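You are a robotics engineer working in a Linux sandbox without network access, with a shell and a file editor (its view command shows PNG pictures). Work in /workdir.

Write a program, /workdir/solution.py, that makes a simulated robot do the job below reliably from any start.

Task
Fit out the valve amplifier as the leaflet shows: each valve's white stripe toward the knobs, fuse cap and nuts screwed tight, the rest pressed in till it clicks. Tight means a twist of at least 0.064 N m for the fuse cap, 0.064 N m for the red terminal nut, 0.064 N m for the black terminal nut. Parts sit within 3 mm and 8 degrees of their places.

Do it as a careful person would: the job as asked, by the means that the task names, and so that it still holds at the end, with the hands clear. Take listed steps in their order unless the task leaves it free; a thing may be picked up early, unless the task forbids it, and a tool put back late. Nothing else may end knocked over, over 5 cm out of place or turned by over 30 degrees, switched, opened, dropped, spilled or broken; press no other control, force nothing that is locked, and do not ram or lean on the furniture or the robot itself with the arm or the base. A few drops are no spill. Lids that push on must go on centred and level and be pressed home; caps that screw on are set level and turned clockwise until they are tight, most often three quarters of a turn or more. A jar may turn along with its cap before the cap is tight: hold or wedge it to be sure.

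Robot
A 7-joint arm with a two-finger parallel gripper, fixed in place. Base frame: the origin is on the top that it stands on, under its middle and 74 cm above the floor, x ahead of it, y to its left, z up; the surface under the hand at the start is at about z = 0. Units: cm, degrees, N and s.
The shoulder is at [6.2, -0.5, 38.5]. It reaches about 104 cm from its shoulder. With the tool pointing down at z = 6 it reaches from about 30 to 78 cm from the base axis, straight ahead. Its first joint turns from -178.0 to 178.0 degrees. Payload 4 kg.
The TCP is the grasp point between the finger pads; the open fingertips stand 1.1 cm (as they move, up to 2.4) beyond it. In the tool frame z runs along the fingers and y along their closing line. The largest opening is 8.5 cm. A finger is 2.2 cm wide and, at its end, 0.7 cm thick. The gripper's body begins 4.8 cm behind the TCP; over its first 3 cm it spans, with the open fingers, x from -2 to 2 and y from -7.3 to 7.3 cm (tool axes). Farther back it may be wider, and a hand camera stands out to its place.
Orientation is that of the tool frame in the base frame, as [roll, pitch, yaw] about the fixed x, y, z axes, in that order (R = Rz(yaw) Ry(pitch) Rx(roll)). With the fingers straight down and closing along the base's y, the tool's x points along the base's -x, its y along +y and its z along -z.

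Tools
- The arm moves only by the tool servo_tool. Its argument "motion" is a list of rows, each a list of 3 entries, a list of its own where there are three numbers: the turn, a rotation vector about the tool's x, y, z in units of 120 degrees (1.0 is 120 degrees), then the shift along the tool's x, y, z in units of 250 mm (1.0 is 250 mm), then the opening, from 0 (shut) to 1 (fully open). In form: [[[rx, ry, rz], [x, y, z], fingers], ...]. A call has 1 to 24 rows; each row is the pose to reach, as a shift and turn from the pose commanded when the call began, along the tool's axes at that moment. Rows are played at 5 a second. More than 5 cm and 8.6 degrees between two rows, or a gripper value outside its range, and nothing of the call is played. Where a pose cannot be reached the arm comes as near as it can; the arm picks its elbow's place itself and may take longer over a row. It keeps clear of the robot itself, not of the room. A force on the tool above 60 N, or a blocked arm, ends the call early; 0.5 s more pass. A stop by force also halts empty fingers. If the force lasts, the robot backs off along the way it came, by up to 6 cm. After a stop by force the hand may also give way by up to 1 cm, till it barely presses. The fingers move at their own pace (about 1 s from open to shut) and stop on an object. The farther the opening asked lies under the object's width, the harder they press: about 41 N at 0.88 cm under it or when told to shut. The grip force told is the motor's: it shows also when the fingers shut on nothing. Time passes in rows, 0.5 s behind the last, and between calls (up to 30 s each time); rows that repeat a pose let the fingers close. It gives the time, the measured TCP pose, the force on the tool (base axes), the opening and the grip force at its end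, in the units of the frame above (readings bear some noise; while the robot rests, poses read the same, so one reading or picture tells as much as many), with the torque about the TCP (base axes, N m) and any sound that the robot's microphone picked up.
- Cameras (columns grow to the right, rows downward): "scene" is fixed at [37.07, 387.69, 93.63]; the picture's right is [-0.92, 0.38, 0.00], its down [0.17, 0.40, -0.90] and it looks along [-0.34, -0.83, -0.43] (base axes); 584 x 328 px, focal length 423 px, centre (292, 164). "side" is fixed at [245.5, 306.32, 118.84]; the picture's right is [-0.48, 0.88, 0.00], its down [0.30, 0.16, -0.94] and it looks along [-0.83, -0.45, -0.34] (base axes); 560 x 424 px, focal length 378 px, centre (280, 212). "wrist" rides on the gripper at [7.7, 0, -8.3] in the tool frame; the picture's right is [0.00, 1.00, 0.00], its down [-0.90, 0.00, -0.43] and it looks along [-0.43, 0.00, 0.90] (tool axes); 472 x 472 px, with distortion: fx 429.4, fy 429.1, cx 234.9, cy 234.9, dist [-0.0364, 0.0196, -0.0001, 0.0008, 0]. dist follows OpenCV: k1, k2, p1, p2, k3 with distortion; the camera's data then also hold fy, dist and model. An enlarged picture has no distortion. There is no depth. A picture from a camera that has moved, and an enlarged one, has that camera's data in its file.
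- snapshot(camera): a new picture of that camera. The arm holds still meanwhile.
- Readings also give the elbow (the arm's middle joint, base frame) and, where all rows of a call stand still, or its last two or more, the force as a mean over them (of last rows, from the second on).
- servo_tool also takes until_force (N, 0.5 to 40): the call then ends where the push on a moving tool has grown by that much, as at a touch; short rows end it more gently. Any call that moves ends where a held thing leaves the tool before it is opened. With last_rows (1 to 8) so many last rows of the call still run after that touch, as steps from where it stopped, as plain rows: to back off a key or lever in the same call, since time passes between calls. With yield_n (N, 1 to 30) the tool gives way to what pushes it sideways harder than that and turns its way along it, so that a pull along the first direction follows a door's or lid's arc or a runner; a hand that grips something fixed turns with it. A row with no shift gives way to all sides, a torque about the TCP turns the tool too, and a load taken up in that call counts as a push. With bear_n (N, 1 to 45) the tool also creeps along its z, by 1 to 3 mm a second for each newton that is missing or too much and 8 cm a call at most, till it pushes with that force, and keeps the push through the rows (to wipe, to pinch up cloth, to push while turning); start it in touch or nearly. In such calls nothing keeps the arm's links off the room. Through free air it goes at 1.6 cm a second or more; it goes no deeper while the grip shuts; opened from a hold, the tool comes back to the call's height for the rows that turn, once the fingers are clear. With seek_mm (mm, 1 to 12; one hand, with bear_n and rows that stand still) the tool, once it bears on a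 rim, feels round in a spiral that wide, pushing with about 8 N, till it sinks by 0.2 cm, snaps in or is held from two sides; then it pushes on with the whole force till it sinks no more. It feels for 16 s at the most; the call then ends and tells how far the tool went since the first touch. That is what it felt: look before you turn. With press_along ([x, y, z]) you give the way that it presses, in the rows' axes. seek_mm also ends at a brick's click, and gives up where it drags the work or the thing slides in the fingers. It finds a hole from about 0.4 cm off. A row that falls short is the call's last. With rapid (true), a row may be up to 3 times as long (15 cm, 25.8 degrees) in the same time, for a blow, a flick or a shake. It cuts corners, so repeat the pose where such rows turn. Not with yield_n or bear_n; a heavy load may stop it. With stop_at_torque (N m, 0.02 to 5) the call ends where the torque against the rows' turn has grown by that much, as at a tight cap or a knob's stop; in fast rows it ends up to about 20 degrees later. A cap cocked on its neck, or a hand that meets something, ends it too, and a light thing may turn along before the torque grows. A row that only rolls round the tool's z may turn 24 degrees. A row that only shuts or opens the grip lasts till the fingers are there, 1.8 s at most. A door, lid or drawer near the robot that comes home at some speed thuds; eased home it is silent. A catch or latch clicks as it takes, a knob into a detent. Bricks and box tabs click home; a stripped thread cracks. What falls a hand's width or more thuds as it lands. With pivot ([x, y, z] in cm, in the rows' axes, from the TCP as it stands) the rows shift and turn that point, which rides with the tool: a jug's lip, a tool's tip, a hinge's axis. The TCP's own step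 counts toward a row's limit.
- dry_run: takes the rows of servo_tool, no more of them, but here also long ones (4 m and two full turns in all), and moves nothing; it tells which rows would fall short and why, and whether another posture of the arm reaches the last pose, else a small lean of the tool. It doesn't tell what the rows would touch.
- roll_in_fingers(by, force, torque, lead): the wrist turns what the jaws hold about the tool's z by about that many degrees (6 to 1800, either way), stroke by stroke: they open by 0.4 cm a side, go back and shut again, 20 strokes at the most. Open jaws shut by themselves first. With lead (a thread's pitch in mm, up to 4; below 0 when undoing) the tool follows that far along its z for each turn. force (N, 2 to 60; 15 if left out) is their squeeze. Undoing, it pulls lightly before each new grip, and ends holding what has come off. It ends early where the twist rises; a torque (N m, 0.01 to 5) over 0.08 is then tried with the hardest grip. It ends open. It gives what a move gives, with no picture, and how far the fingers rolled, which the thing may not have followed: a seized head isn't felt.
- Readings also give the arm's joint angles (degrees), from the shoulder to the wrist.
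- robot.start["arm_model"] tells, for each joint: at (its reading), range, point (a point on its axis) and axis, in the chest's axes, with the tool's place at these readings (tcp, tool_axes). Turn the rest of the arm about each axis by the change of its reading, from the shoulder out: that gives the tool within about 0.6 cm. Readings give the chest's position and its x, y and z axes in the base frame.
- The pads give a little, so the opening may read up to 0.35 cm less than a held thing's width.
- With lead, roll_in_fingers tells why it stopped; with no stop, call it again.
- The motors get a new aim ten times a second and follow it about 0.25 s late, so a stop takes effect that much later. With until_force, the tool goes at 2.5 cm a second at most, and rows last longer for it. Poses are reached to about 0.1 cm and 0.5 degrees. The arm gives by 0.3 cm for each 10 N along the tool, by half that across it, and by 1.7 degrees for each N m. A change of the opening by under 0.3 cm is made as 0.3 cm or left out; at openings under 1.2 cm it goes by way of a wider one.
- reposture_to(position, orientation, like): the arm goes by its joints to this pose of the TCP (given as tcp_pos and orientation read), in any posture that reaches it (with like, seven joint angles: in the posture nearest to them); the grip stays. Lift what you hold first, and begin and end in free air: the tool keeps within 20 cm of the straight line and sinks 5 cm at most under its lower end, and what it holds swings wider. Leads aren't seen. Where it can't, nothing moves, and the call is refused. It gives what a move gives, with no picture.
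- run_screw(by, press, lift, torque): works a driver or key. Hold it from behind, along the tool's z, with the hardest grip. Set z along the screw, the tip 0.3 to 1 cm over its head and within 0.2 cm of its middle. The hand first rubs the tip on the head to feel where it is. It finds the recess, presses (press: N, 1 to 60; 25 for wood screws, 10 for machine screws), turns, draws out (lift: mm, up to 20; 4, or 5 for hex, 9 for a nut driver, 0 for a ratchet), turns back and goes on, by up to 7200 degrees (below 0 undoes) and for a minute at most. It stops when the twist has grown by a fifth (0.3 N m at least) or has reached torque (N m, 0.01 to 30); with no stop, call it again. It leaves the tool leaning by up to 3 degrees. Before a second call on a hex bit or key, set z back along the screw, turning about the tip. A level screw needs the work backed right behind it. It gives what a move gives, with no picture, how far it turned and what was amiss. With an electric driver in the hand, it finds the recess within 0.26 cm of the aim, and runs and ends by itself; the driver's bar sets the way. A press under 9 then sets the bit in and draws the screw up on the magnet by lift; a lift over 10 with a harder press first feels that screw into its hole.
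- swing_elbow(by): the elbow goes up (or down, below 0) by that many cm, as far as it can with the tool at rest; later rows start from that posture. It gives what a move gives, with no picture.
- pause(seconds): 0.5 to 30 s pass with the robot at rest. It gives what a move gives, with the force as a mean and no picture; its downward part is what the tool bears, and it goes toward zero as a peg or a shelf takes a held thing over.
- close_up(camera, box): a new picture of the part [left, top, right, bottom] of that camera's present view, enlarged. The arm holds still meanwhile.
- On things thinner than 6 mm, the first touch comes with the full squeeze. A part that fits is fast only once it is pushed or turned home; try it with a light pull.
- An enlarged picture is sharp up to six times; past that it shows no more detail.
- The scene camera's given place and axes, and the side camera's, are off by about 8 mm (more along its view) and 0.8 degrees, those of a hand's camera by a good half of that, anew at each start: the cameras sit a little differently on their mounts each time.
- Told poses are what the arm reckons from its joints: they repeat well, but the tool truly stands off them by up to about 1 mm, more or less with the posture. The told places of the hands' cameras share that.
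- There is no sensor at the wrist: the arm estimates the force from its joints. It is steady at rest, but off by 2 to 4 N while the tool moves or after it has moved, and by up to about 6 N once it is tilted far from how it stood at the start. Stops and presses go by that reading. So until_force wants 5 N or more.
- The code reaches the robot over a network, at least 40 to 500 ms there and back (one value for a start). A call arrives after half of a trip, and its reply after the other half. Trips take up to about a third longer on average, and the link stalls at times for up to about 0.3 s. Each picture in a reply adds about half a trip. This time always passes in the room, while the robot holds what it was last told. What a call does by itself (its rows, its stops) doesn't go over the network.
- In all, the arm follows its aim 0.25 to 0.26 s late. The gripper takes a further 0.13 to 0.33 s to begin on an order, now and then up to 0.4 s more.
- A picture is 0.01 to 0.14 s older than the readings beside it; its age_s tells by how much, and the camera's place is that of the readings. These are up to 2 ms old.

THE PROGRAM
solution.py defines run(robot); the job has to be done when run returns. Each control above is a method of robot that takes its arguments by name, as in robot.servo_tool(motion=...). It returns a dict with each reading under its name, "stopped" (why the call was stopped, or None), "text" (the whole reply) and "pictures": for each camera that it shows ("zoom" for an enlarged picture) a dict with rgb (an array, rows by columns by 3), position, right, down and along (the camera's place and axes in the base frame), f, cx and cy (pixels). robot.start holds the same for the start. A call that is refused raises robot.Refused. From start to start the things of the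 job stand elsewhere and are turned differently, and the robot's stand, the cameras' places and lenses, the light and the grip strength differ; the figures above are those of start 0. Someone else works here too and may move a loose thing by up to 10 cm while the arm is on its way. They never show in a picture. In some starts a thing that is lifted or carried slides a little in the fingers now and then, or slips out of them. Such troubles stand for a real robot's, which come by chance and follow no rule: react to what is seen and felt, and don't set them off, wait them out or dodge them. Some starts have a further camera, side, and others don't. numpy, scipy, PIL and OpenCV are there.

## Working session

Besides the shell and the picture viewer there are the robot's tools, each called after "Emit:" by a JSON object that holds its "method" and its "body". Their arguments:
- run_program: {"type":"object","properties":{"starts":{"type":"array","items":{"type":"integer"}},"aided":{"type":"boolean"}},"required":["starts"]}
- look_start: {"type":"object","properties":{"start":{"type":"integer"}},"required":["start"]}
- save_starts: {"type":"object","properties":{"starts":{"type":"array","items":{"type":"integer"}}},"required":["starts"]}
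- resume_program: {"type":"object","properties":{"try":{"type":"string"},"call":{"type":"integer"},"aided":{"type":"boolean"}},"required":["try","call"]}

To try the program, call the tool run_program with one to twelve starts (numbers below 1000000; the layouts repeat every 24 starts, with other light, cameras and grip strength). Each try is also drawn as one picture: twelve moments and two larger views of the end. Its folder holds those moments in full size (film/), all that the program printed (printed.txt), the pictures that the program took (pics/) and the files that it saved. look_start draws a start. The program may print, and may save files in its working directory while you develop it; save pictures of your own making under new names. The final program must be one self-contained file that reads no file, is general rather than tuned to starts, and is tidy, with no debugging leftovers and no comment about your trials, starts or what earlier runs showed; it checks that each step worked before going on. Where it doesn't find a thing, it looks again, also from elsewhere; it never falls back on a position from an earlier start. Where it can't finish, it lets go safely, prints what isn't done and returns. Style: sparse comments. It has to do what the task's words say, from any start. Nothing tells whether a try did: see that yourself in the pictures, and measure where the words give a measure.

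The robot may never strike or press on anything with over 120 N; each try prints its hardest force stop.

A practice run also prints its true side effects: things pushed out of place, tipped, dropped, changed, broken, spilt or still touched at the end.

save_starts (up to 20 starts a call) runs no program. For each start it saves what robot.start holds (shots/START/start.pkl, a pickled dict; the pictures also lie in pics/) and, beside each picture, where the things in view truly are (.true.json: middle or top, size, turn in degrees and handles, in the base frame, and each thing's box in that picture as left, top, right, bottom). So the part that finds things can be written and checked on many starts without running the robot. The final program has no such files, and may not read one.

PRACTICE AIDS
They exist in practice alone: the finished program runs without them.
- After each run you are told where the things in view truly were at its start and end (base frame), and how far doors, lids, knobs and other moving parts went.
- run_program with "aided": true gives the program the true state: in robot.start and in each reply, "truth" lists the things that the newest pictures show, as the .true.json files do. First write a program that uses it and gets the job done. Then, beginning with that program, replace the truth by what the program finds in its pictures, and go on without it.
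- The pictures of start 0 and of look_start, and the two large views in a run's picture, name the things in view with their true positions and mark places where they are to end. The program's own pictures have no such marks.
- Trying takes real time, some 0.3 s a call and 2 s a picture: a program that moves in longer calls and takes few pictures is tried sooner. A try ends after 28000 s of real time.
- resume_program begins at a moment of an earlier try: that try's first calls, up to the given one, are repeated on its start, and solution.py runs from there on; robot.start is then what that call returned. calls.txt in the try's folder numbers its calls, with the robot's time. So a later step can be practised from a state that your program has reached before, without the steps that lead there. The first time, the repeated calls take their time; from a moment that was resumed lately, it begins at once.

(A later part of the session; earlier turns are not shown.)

View /workdir/pics/t.png

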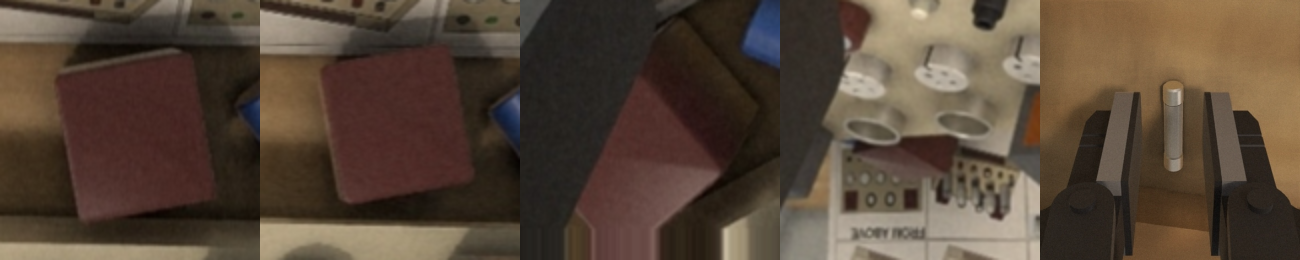

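```bash
cd /workdir; wc src/*.py; ls dev
```

```text
   29    93   739 src/00_head.py
  228  1159  9050 src/10_geom.py
   70   544  3526 src/20_model.py
  141  1052  7858 src/22_kinds.py
  174  1051  8503 src/30_view.py
  274  1712 14223 src/40_arm.py
  187  1185  9226 src/50_world.py
  173  1153  8954 src/60_find.py
  172  1249  9308 src/62_look.py
   59   400  3172 src/64_grip.py
  153  1253  8792 src/65_plan.py
  246  1182  9936 src/70_handle.py
  162   648  5906 src/80_job.py
 2068 12681 99193 total
ba.pkl
base0.py
build.sh
cal.pkl
collect.py
dbg.py
drop.py
ed.py
ev.sh
ex.py
kin0.py
lg.sh
meas.py
mont.py
off.py
ortho.py
sec.sh
shade.py
survey0.py
tdet.py
timp.py
tplan.py
truepose.pkl
wmap.py
```

```bash
cd /workdir; cat src/00_head.py src/10_geom.py src/20_model.py src/22_kinds.py
```

```text
"""Fits out the valve amplifier. Lengths are in cm, angles in degrees, poses are 4x4 matrices."""
from collections import namedtuple
from contextlib import suppress
from functools import cache, cached_property
from itertools import product

import cv2
import numpy as np
from scipy.ndimage import distance_transform_edt, map_coordinates
from scipy.optimize import least_squares
from scipy.spatial.transform import Rotation

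EX, EY, EZ = np.eye(3)


class Trouble(Exception):
    """A step went wrong; the caller looks again and retries."""


class Blocked(Trouble):
    """The robot refused a move."""


class Shifted(Trouble):
    """The amplifier isn't where it was."""


class Missing(Trouble):
    """A thing is nowhere to be seen."""
# ---------------------------------------------------------------- geometry

def norm(v):
    return np.linalg.norm(v, axis=-1)


def unit(v):
    return v / np.maximum(norm(v), 1e-9)[..., None]


def wrap(a):
    return (a + 180) % 360 - 180


def heading(v):
    return np.degrees(np.arctan2(v[..., 1], v[..., 0]))


def angle(a, b):
    return np.degrees(np.arccos(np.clip((unit(a) * unit(b)).sum(-1), -1, 1)))


def rot(axis, deg):
    x, y, z = axis
    K = np.array([[0, -z, y], [z, 0, -x], [-y, x, 0]])
    t = np.radians(np.asarray(deg, float))[..., None, None]
    return np.eye(3) + np.sin(t) * K + (1 - np.cos(t)) * (K @ K)


def frame(p=(0, 0, 0), R=np.eye(3)):
    p = np.asarray(p, float)
    T = np.zeros(np.broadcast_shapes(p.shape[:-1], R.shape[:-2]) + (4, 4))
    T[..., :3, :3], T[..., :3, 3], T[..., 3, 3] = R, p, 1
    return T


def turn(axis, deg):
    return frame(R=rot(axis, deg))


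def twist(x):
    return frame(x[:3], Rotation.from_rotvec(x[3:6], degrees=True).as_matrix())


def rotvec(R):
    return Rotation.from_matrix(R).as_rotvec(degrees=True)


def euler(R):
    roll = heading(R[2, :0:-1])
    rest = R @ rot(EX, -roll)
    return [float(a) for a in (roll, heading(rest[2, ::-2] * [1, -1]), wrap(heading(rest[:, 1]) - 90))]


inv = np.linalg.inv


def apply(T, P):
    P = np.asarray(P, float)
    if P.ndim == 1:
        return T[..., :3, :3] @ P + T[..., :3, 3]
    return P @ np.swapaxes(T[..., :3, :3], -1, -2) + T[..., None, :3, 3]


def spaced(a, b, step):
    return np.linspace(a, b, int(np.ceil(np.linalg.norm(np.subtract(b, a)) / step)) + 1)


def lattice(xs, ys, z=0.):
    return np.stack(np.broadcast_arrays(*np.meshgrid(xs, ys), z), -1).astype(float)


def circle(r, z, n):
    t = np.arange(n) * 2 * np.pi / n
    return np.stack([r * np.cos(t), r * np.sin(t), np.full(n, float(z))], 1)


class Round:
    """A solid of revolution, as (z, r) from the bottom up; rims are the circles that show as edges."""

    def __init__(self, profile, colour=None, rims=None, at=(0, 0), sides=True):
        self.z, self.r = np.array(profile, float).T
        self.colour, self.at, self.sides = colour, np.array([*at, 0.]), sides
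        self.rims = [profile[0], profile[-1]] if rims is None else rims
        self.centre = self.at + EZ * (self.z[0] + self.z[-1]) / 2
        self.extent = np.array([self.r.max(), self.r.max(), (self.z[-1] - self.z[0]) / 2])

    def distance(self, P):
        z = P[..., 2]
        a = np.hypot(P[..., 0] - self.at[0], P[..., 1] - self.at[1]) - np.interp(z, self.z, self.r)
        b = np.maximum(self.z[0] - z, z - self.z[-1])
        return np.minimum(np.maximum(a, b), 0) + np.hypot(np.maximum(a, 0), np.maximum(b, 0))

    def skin(self, step):
        """Surface points with their normals and areas."""
        line = np.array([(self.z[0], 0), *zip(self.z, self.r), (self.z[-1], 0)])
        P, N, A = [], [], []
        for a, b in zip(line, line[1:]):
            cuts = spaced(a, b, step)
            dz, dr = unit(b - a)
            for z, r in (cuts[1:] + cuts[:-1]) / 2:
                n = max(3, int(2 * np.pi * r / step))
                P.append(circle(r, z, n))
                N.append(circle(dz, -dr, n))
                A.append(np.full(n, 2 * np.pi * r / n * norm(b - a) / (len(cuts) - 1)))
        return np.vstack(P) + self.at, np.vstack(N), np.hstack(A)

    def hull(self, step):
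        z = np.union1d(spaced(self.z[0], self.z[-1], step), [self.z[self.r.argmax()]])
        return np.vstack([circle(r, h, max(6, int(2 * np.pi * r / step) // 4 * 4 + 4))
                          for h, r in zip(z, np.interp(z, self.z, self.r))]) + self.at

    def edges(self, eye, step):
        """Points and tangents of the rims and of the outline seen from eye."""
        P, D = [np.zeros((0, 3))], [np.zeros((0, 3))]
        for z, r in self.rims:
            ring = circle(r, z, max(8, int(2 * np.pi * r / step)))
            P.append(ring)
            D.append(unit(np.cross(EZ, ring)))
        eye = eye - self.at
        for k in range(len(self.z) - 1 if self.sides else 0):
            dz, dr = self.z[k + 1] - self.z[k], self.r[k + 1] - self.r[k]
            c = (self.r[k] + dr / dz * (eye[2] - self.z[k])) / max(norm(eye[:2]), 1e-6)
            if abs(c) < 1 and dz > step:
                for side in (-1, 1):
                    out = rot(EZ, heading(eye) + side * np.degrees(np.arccos(c)))[:, 0]
                    cuts = spaced(out * self.r[k] + EZ * self.z[k], out * self.r[k + 1] + EZ * self.z[k + 1], step)
                    P.append((cuts[1:] + cuts[:-1]) / 2)
                    D.append(unit(np.diff(cuts, axis=0)))
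        return np.vstack(P) + self.at, np.vstack(D)


class Block:
    """A box between two corners, in the frame T; its edges are rounded by bevel."""

    def __init__(self, low, high, colour=None, T=np.eye(4), bevel=0.):
        self.half = np.abs(np.subtract(high, low)) / 2
        self.T = T @ frame(np.add(low, high) / 2)
        self.colour, self.bevel = colour, bevel
        self.centre, self.extent = self.T[:3, 3], np.abs(self.T[:3, :3]) @ self.half

    def distance(self, P):
        d = np.abs((P - self.centre) @ self.T[:3, :3]) - self.half + self.bevel
        return np.minimum(d.max(-1), 0) + norm(np.maximum(d, 0)) - self.bevel

    def _grid(self, axes):
        return np.stack(np.meshgrid(*axes, indexing="ij"), -1).reshape(-1, 3)

    def skin(self, step):
        cuts = [spaced(-h, h, step) for h in self.half]
        P, N, A = [], [], []
        for k in range(3):
            for side in (-1, 1):
                face = self._grid([[side * self.half[k]] if j == k else (c[1:] + c[:-1]) / 2
                                   for j, c in enumerate(cuts)])
                P.append(face)
                N.append(np.tile(side * self.T[:3, k], (len(face), 1)))
                A.append(np.full(len(face), 4 * self.half.prod() / self.half[k] / len(face)))
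        return apply(self.T, np.vstack(P)), np.vstack(N), np.hstack(A)

    def hull(self, step):
        P = self._grid([spaced(-h, h, step) for h in self.half])
        return apply(self.T, P[(np.abs(P) > self.half - 1e-6).any(1)])

    def hit(self, eye, rays):
        """How many times each ray's length it is from eye to the box."""
        eye, rays = apply(inv(self.T), eye), rays @ self.T[:3, :3] + 1e-9
        a, b = (-self.half - eye) / rays, (self.half - eye) / rays
        near, far = np.minimum(a, b).max(-1), np.maximum(a, b).min(-1)
        return np.where((near < far) & (near > 0), near, np.inf)

    def edges(self, eye, step):
        eye = apply(inv(self.T), eye)
        core = self.half - self.bevel
        P, D = [], []
        for k, along in enumerate(np.eye(3)):
            for corner in self._grid([[0] if j == k else [-1, 1] for j in range(3)]):
                facing = ((eye - corner * self.half) * corner > 0).sum()
                out = unit(np.cross(along, eye - corner * core)) if facing == 1 else unit(corner)
                cuts = spaced(-core[k], core[k], step)
                mid = (cuts[1:] + cuts[:-1])[:, None] / 2
                P.append(corner * core + out * np.sign(out @ corner) * self.bevel + mid * along)
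                D.append(np.tile(self.T[:3, k], (len(mid), 1)))
        return apply(self.T, np.vstack(P)), np.vstack(D)


def within(P, centre, extent):
    """The indices of the points that are inside a box."""
    k = np.nonzero(np.abs(P[:, 2] - centre[2]) < extent[2])[0]
    for j in (0, 1):
        k = k[np.abs(P[k, j] - centre[j]) < extent[j]]
    return k


class Body:
    """Solids that move as one."""

    def __init__(self, solids, pose=np.eye(4)):
        self.solids, self.pose = solids, pose
        corners = np.array([s.centre + side * s.extent for s in solids for side in (-1, 1)] or [EZ])
        self.centre, self.extent = (corners.max(0) + corners.min(0)) / 2, np.ptp(corners, axis=0) / 2

    def distance(self, P, reach=3.):
        """How far the points are from the body; anything beyond reach reads as reach."""
        flat = P.reshape(-1, 3)
        d = np.full(len(flat), reach, float)
        close = within(flat, apply(self.pose, self.centre), np.abs(self.pose[:3, :3]) @ self.extent + reach)
        if len(close):
            L = apply(inv(self.pose), flat[close])
            for s in self.solids:
                near = within(L, s.centre, s.extent + reach)
                if len(near):
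                    d[close[near]] = np.minimum(d[close[near]], s.distance(L[near]))
        return d.reshape(P.shape[:-1])


def hidden(P, eye, bodies):
    """Which of the points are out of sight from eye."""
    way = np.r_[np.arange(.15, 2, .15), np.arange(2, norm(eye - P).max(), .5)]
    rays = P[:, None] + np.minimum(way, norm(eye - P)[:, None] - 2)[..., None] * unit(eye - P)[:, None]
    lost = np.zeros(len(P), bool)
    for body in bodies:
        if not lost.all():
            opaque = Body([s for s in body.solids if s.colour != "glass"], body.pose)
            lost[~lost] = opaque.distance(rays[~lost], .1).min(1) < -.035
    return lost


# ---------------------------------------------------------------- the hand, the amplifier and its parts

OPEN = 8.5


def tip(opening):
    """How far the fingertips stand beyond the TCP."""
    return np.sqrt(5.71 ** 2 - (opening / 2 - .49) ** 2) - 3.25


def bar(a, b, half, wide):
    """A link of a finger between two points (y, z)."""
    along = np.subtract(b, a)
    return Block((-wide, -.6 * half, -half), (wide, norm(along) + .6 * half, half), T=frame((0, *a), rot(EX, heading(along))))


@cache
def finger_solids(opening):
    """The two pads, then the links behind them."""
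    y, z = opening / 2, tip(opening)
    crank = (3.06, -8.4) + 3.21 * rot(EZ, 30 - np.degrees(np.arcsin((y - .49) / 5.71)))[:2, 0]
    links = [((y + .85, z - 2.4), (y + 2.55, z - 5.1), .55, 1.35), ((y + 2.55, z - 5.1), crank, .55, 1.35),
             (crank, (3.06, -8.4), .65, 1.35), ((y + .75, z - 4.45), (1.32, -7.8), .55, 1.95)]
    return [Block((-1.1, side * y, z), (1.1, side * (y + .78), z - 3.75)) for side in (-1, 1)] + [
        bar(np.multiply(a, (side, 1)), np.multiply(b, (side, 1)), *size) for a, b, *size in links for side in (-1, 1)]


WRIST = [Block((-2, -3.8, -10.5), (2, 3.8, -6)), Round([(-28, 4), (-10, 4), (-7.8, 3.6)]),
         Block((-5.6, -2, -12.5), (-3, 2, -8.5)), Block((3.5, -1.3, -12), (9.7, 1.3, -7.8)),
         Block((3, -4.6, -16.5), (7.7, 4.6, -13.5))]


@cache
def hand_balls(opening):
    """Points on the hand, and the room that each of them needs."""
    fingers = finger_solids(opening)
    shells = [(s.hull(.6), .1) for s in fingers[:2]] + [(s.hull(1.2), .2) for s in fingers[2:]]
    shells += [(s.hull(2), .5) for s in WRIST]
    P = np.vstack([p for p, _ in shells])
    outside = Body(fingers + WRIST).distance(P) > -.1
    return P[outside], np.hstack([np.full(len(p), r) for p, r in shells])[outside]


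STAND = Body([Block((-9.2, -13.2, 6.8), (12.2, 22.2, 10.2)), Round([(0, 11.2), (3.5, 11.2), (7, 10.3)]), Round([(10, 5), (44, 5.5)], at=(6, 0)),
              Round([(10, 4.5), (12, 4.5), (12.1, 3), (110, 3)], at=(-6, 17.5))])

# The amplifier's frame has x to the right and y toward the back; the knobs are at -y.
DECK, FRONT = 5.6, -6.8
SOCKETS = [(6.6 * k, -.4) for k in range(-2, 3)]
RINGS, CORES = [(-4, 6.2), (4, 6.2)], [(-12.5, 6.2), (12.5, 6.2)]
HOLES = np.array([(x + side * dx, y + dy, 7) for x, y in SOCKETS for side in (-1, 1)
                  for dx, dy in ((.557, .586), (.595, -.572))])


def post(x, *steps):
    return [Round([(DECK, r), (z, r)], at=(x, FRONT), rims=[(z, r)]) for z, r in steps]


CHASSIS = [Block((-17, -10, 0), (17, 10, DECK), bevel=.1),
           *[Block((x - 2.45, y - 2.65, 5), (x + 2.45, y + 2.65, 10.6), bevel=.15) for x, y in CORES],
           *[Round([(DECK, 1.75), (7, 1.75)], at=at) for at in SOCKETS],
           *[Round([(DECK, 2.15), (6.9, 2.15)], at=at, rims=[(DECK, 2.15), (6.9, 2.15), (6.9, 1.8)]) for at in RINGS],
           *post(-14, (7.1, .85), (7.8, .6)), *post(-9.2, (5.9, .9), (6.7, .5)),
           *post(-3.3, (6.95, .3)), *post(3, (6.95, .3)),
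           *post(9, (6.1, .875), (7.2, .275)), *post(13.8, (6.1, .875), (7.2, .275))]
*PITS, FUSE_PIT = np.array([(x, y, 0) for x in (-6.8, 0, 6.8) for y in (3.6, -3.6)])
HOLDER = [Block((-9.3, -6.1, 0), (9.3, 6.1, 1.6)),
          *[Round([(1, 1.03), (1.6, 1.03)], at=at[:2], rims=[(1.6, 1.03)], sides=False) for at in PITS]]
SLOPE = frame((0, -9.65, .2), rot(EX, 54))
LEAFLET = [Block((-21, 0, -.2), (21, 32.5, 0), T=SLOPE), Block((-21, 0, -14), (21, 32.5, -.2), T=SLOPE)]
# Brightness, red over green and green over blue, as logarithms beside the bench's wood:
# means and spreads, in full light and then, where that differs, on an upright side.
SHADES = {"red": [((-.7, .76, -.22), (.35, .17, .08)), ((-1.2, .8, -.03), (.3, .14, .11))],
          "blue": [((-.45, -.52, -.77), (.4, .14, .13))],
          "green": [((0, -.88, .24), (.35, .2, .15))],
          "brown": [((-.65, .14, -.26), (.25, .09, .055)), ((-1.15, .32, -.06), (.3, .08, .11))],
          "grey": [((-.35, -.2, -.34), (.13, .045, .05)), ((-.96, -.12, -.26), (.22, .045, .06))],
          "black": [((-.85, -.16, -.28), (.22, .06, .07)), ((-1.35, -.03, -.12), (.2, .07, .1))],
          "silver": [((.3, -.19, -.31), (.33, .045, .055))],
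          "glass": [((-.12, -.17, -.27), (.25, .045, .06))],
          "dark": [((-1.5, -.13, -.3), (.5, .07, .08)), ((-1.1, -.02, -.03), (.35, .06, .09))],
          "deck": [((.45, -.12, -.15), (.4, .035, .04))],
          "wood": [((-.1, .01, .01), (.4, .04, .045))]}
COLOURS = list(SHADES)


class Skin:
    """The painted outside of some solids, as points. Shiny sides mirror the bench."""

    def __init__(self, solids, step, shiny=False):
        patches = [(*s.skin(step), s.colour) for s in solids if s.colour]
        P, N, A = (np.concatenate([patch[k] for patch in patches]) for k in range(3))
        paint = np.hstack([[COLOURS.index(patch[3])] * len(patch[0]) for patch in patches])
        bare = Body(solids).distance(P + .005 * N) > 0
        self.points, self.normals, self.paint, self.shiny = P[bare], N[bare], paint[bare], shiny
        self.area, self.middle = A[bare].sum(), P.mean(0)
        self.weights = A[bare]


class Kind:
    """A sort of part. Its frame has z up its axis from the bottom; a valve's stripe is at -y.

    holds are the heights on the axis to grip it at, the best first; home is the height of its bottom when it is
    fitted, and entry the height at which it can first touch its seat. thread is the length and the pitch of its
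    thread. Lying down, its top is raised by lean. If its bottom is hollow, mouth tells at which shares of its
    width it shows the hollow and the rim round that, and how much darker the hollow is at least.
    """

    def __init__(self, name, solids, holds, home, entry, thread=None, keyed=False, shiny=False, lean=0, paint=None, mouth=None):
        self.name, self.solids, self.holds, self.home, self.entry = name, solids, holds, home, entry
        self.thread, self.keyed, self.lean, self.round = thread, keyed, lean, isinstance(solids[0], Round)
        self.mouth, self.hull = mouth, np.vstack([s.hull(.8) for s in solids])
        self.height, self.radius = self.hull[:, 2].max(), norm(self.hull[:, :2]).max()
        self.colours = sorted({s.colour for s in paint or solids} - {None})
        self.skin = Skin(paint or solids, np.clip(self.radius / 3, .2, .9), shiny)
        self.spins = np.arange(0, 360, 18 if keyed else 15 if self.round else 180)

    def rest(self, tilt):
        """Its pose on a level top: upright (0), lying with its top toward x (90) or upside down (180)."""
        T = turn(EY, tilt - self.lean * (tilt == 90)) @ frame(-self.solids[0].centre)
        return frame(-EZ * apply(T, self.hull)[:, 2].min()) @ T

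    def width(self, height, spin):
        if self.round:
            return 2 * max(np.interp(height, s.z, s.r, 0, 0) for s in self.solids)
        return 2 * self.solids[0].half[0 if spin else 1]


def valve(name, colour, base, lean, glass):
    solids = [Round([(1.2, base), (3.6, base)], colour), Round(glass, "glass", rims=[]),
              Round([(0, .95), (1.2, .95)], rims=[], sides=False)]
    (top, _), widest = glass[-1], glass[1][1]
    inside = [Round([(3.6, base), (3.7, base)]), Round([(4.6, .45 * widest), (.55 * top + 2.7, .45 * widest)], "glass"),
              Round([(top - .7, .65 * widest), (top - .2, .5 * widest)], "silver")]
    return Kind(name, solids, [(glass[1][0] + glass[2][0]) / 2, 2.4], 5.95, 7, keyed=True, lean=lean, paint=solids[:1] + inside)


def knob(name, r, disc, top):
    return Kind(name, [Round([(0, r), (top - .13, r)], "brown"), Round([(1.6, disc), (top, disc)], "silver", [(top, disc)])],
                [1], 5.9, 6.95, mouth=(.09, .5, .45))


def domed(name, colour, r, rim, top, home, entry, thread=None):
    solids = [Round([(0, r), (rim, r), (top, .4 * r)], colour, [(0, r), (rim, r)])]
    return Kind(name, solids, [rim * .6], home, entry, thread, mouth=(.14, .82, .45))


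COVER = Kind("transformer cover", [Block((-2.8, -3, 0), (2.8, 3, 5.8), "brown", bevel=.2)], [3.8, 4.6, 2.6], DECK, 10.6,
             shiny=True, mouth=(.6, .955, .85))
CAPACITOR = Kind("capacitor", [Round([(0, 1.75), (6.2, 1.75)], "blue"), Round([(4.7, 1.76), (5.1, 1.76)], "silver"),
                               Round([(6.1, 1.55), (6.21, 1.55)], "silver", rims=[])], [4, 3, 5], DECK, 6.9)
FUSE = Kind("fuse", [Round([(0, .3), (3.2, .3)], "silver")], [2.75, 1.6], 5.8, 7.8)
CAP = domed("fuse cap", "grey", 1.1, 2.165, 2.3, 7.15, 9, (.45, .15))
RED = domed("red terminal nut", "red", .945, 1.55, 1.7, 6.1, 7.2, (.6, .08))
BLACK = domed("black terminal nut", "black", .945, 1.55, 1.7, 6.1, 7.2, (.6, .08))
LENS = domed("lamp lens", "green", .9, 1.07, 1.5, 6.05, 6.7)
VOLUME, TONE = knob("large knob", 1.69, 1.106, 1.83), knob("small knob", 1.19, .786, 1.79)
SMALL = valve("small valve", "red", 1.45, -1, [(3.6, 1.35), (5.4, 1.42), (6.2, 1.42), (7.7, 1.2), (8.3, .6), (8.4, .2)])
MEDIUM = valve("medium valve", "blue", 1.55, 2, [(3.6, 1.45), (5.9, 1.87), (7, 1.87), (9.1, 1.57), (9.8, .9), (10, .3)])
LARGE = valve("large valve", "brown", 1.65, 4.5,
              [(3.6, 1.55), (6.9, 2.22), (8.2, 2.22), (10.7, 1.85), (11.5, 1.05), (11.7, .3)])
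CAN = [Round([(0, 2.05), (9.8, 2.05)], "silver"), Round([(9.7, 1.2), (9.81, 1.2)], "dark"), Round([(-.01, 1.8), (.1, 1.8)], "dark")]
SHIELD = Kind("valve shield", CAN[:1], [7.2, 5, 8.5, 2.6], DECK, 14.4, shiny=True, paint=CAN, mouth=(.74, .95, .42))
LOOKALIKES = {CAP: BLACK, BLACK: CAP, VOLUME: TONE, TONE: VOLUME}

# The leaflet's order.
STEPS = [(COVER, CORES[0]), (COVER, CORES[1]), (CAPACITOR, RINGS[0]), (CAPACITOR, RINGS[1]),
         (FUSE, (-14, FRONT)), (CAP, (-14, FRONT)), (RED, (9, FRONT)), (BLACK, (13.8, FRONT)),
         (LENS, (-9.2, FRONT)), (VOLUME, (-3.3, FRONT)), (TONE, (3, FRONT)),
         (SMALL, SOCKETS[0]), (SMALL, SOCKETS[4]), (SHIELD, SOCKETS[0]), (SHIELD, SOCKETS[4]),
         (MEDIUM, SOCKETS[2]), (LARGE, SOCKETS[1]), (LARGE, SOCKETS[3])]
KINDS = list(dict.fromkeys(kind for kind, _ in STEPS))


class Part(Body):
    """A part where it was last seen.

    keyed tells that a valve's turn about its axis is known, seat where it has been put, and fast that it holds there.
    """

    def __init__(self, kind, pose, score=0.):
        super().__init__(kind.solids, pose)
        self.kind, self.score = kind, score
        self.keyed = self.checked = self.fast = False
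        self.seat = self.grasp = self.width = self.imprint = None

    @property
    def middle(self):
        return apply(self.pose, EZ * self.kind.height / 2)

    @property
    def tilt(self):
        return angle(self.pose[:3, 2], EZ)

    @property
    def lying(self):
        return 45 < self.tilt < 135

    @property
    def bottom(self):
        return apply(self.pose, self.kind.hull)[:, 2].min()

    def levelled(self):
        """Its nearest pose in which it could rest on a level top, at the same middle."""
        up = self.pose[2, :3]
        if self.kind.round and self.lying:
            level = unit(up * [1, 1, 0]) + EZ * np.tan(np.radians(self.kind.lean))
        else:
            level = np.sign(up) * (np.abs(up) == np.abs(up).max())
        R = self.pose[:3, :3] @ Rotation.align_vectors([up], [level])[0].as_matrix()
        return frame(self.middle, R) @ frame(-EZ * self.kind.height / 2)
```

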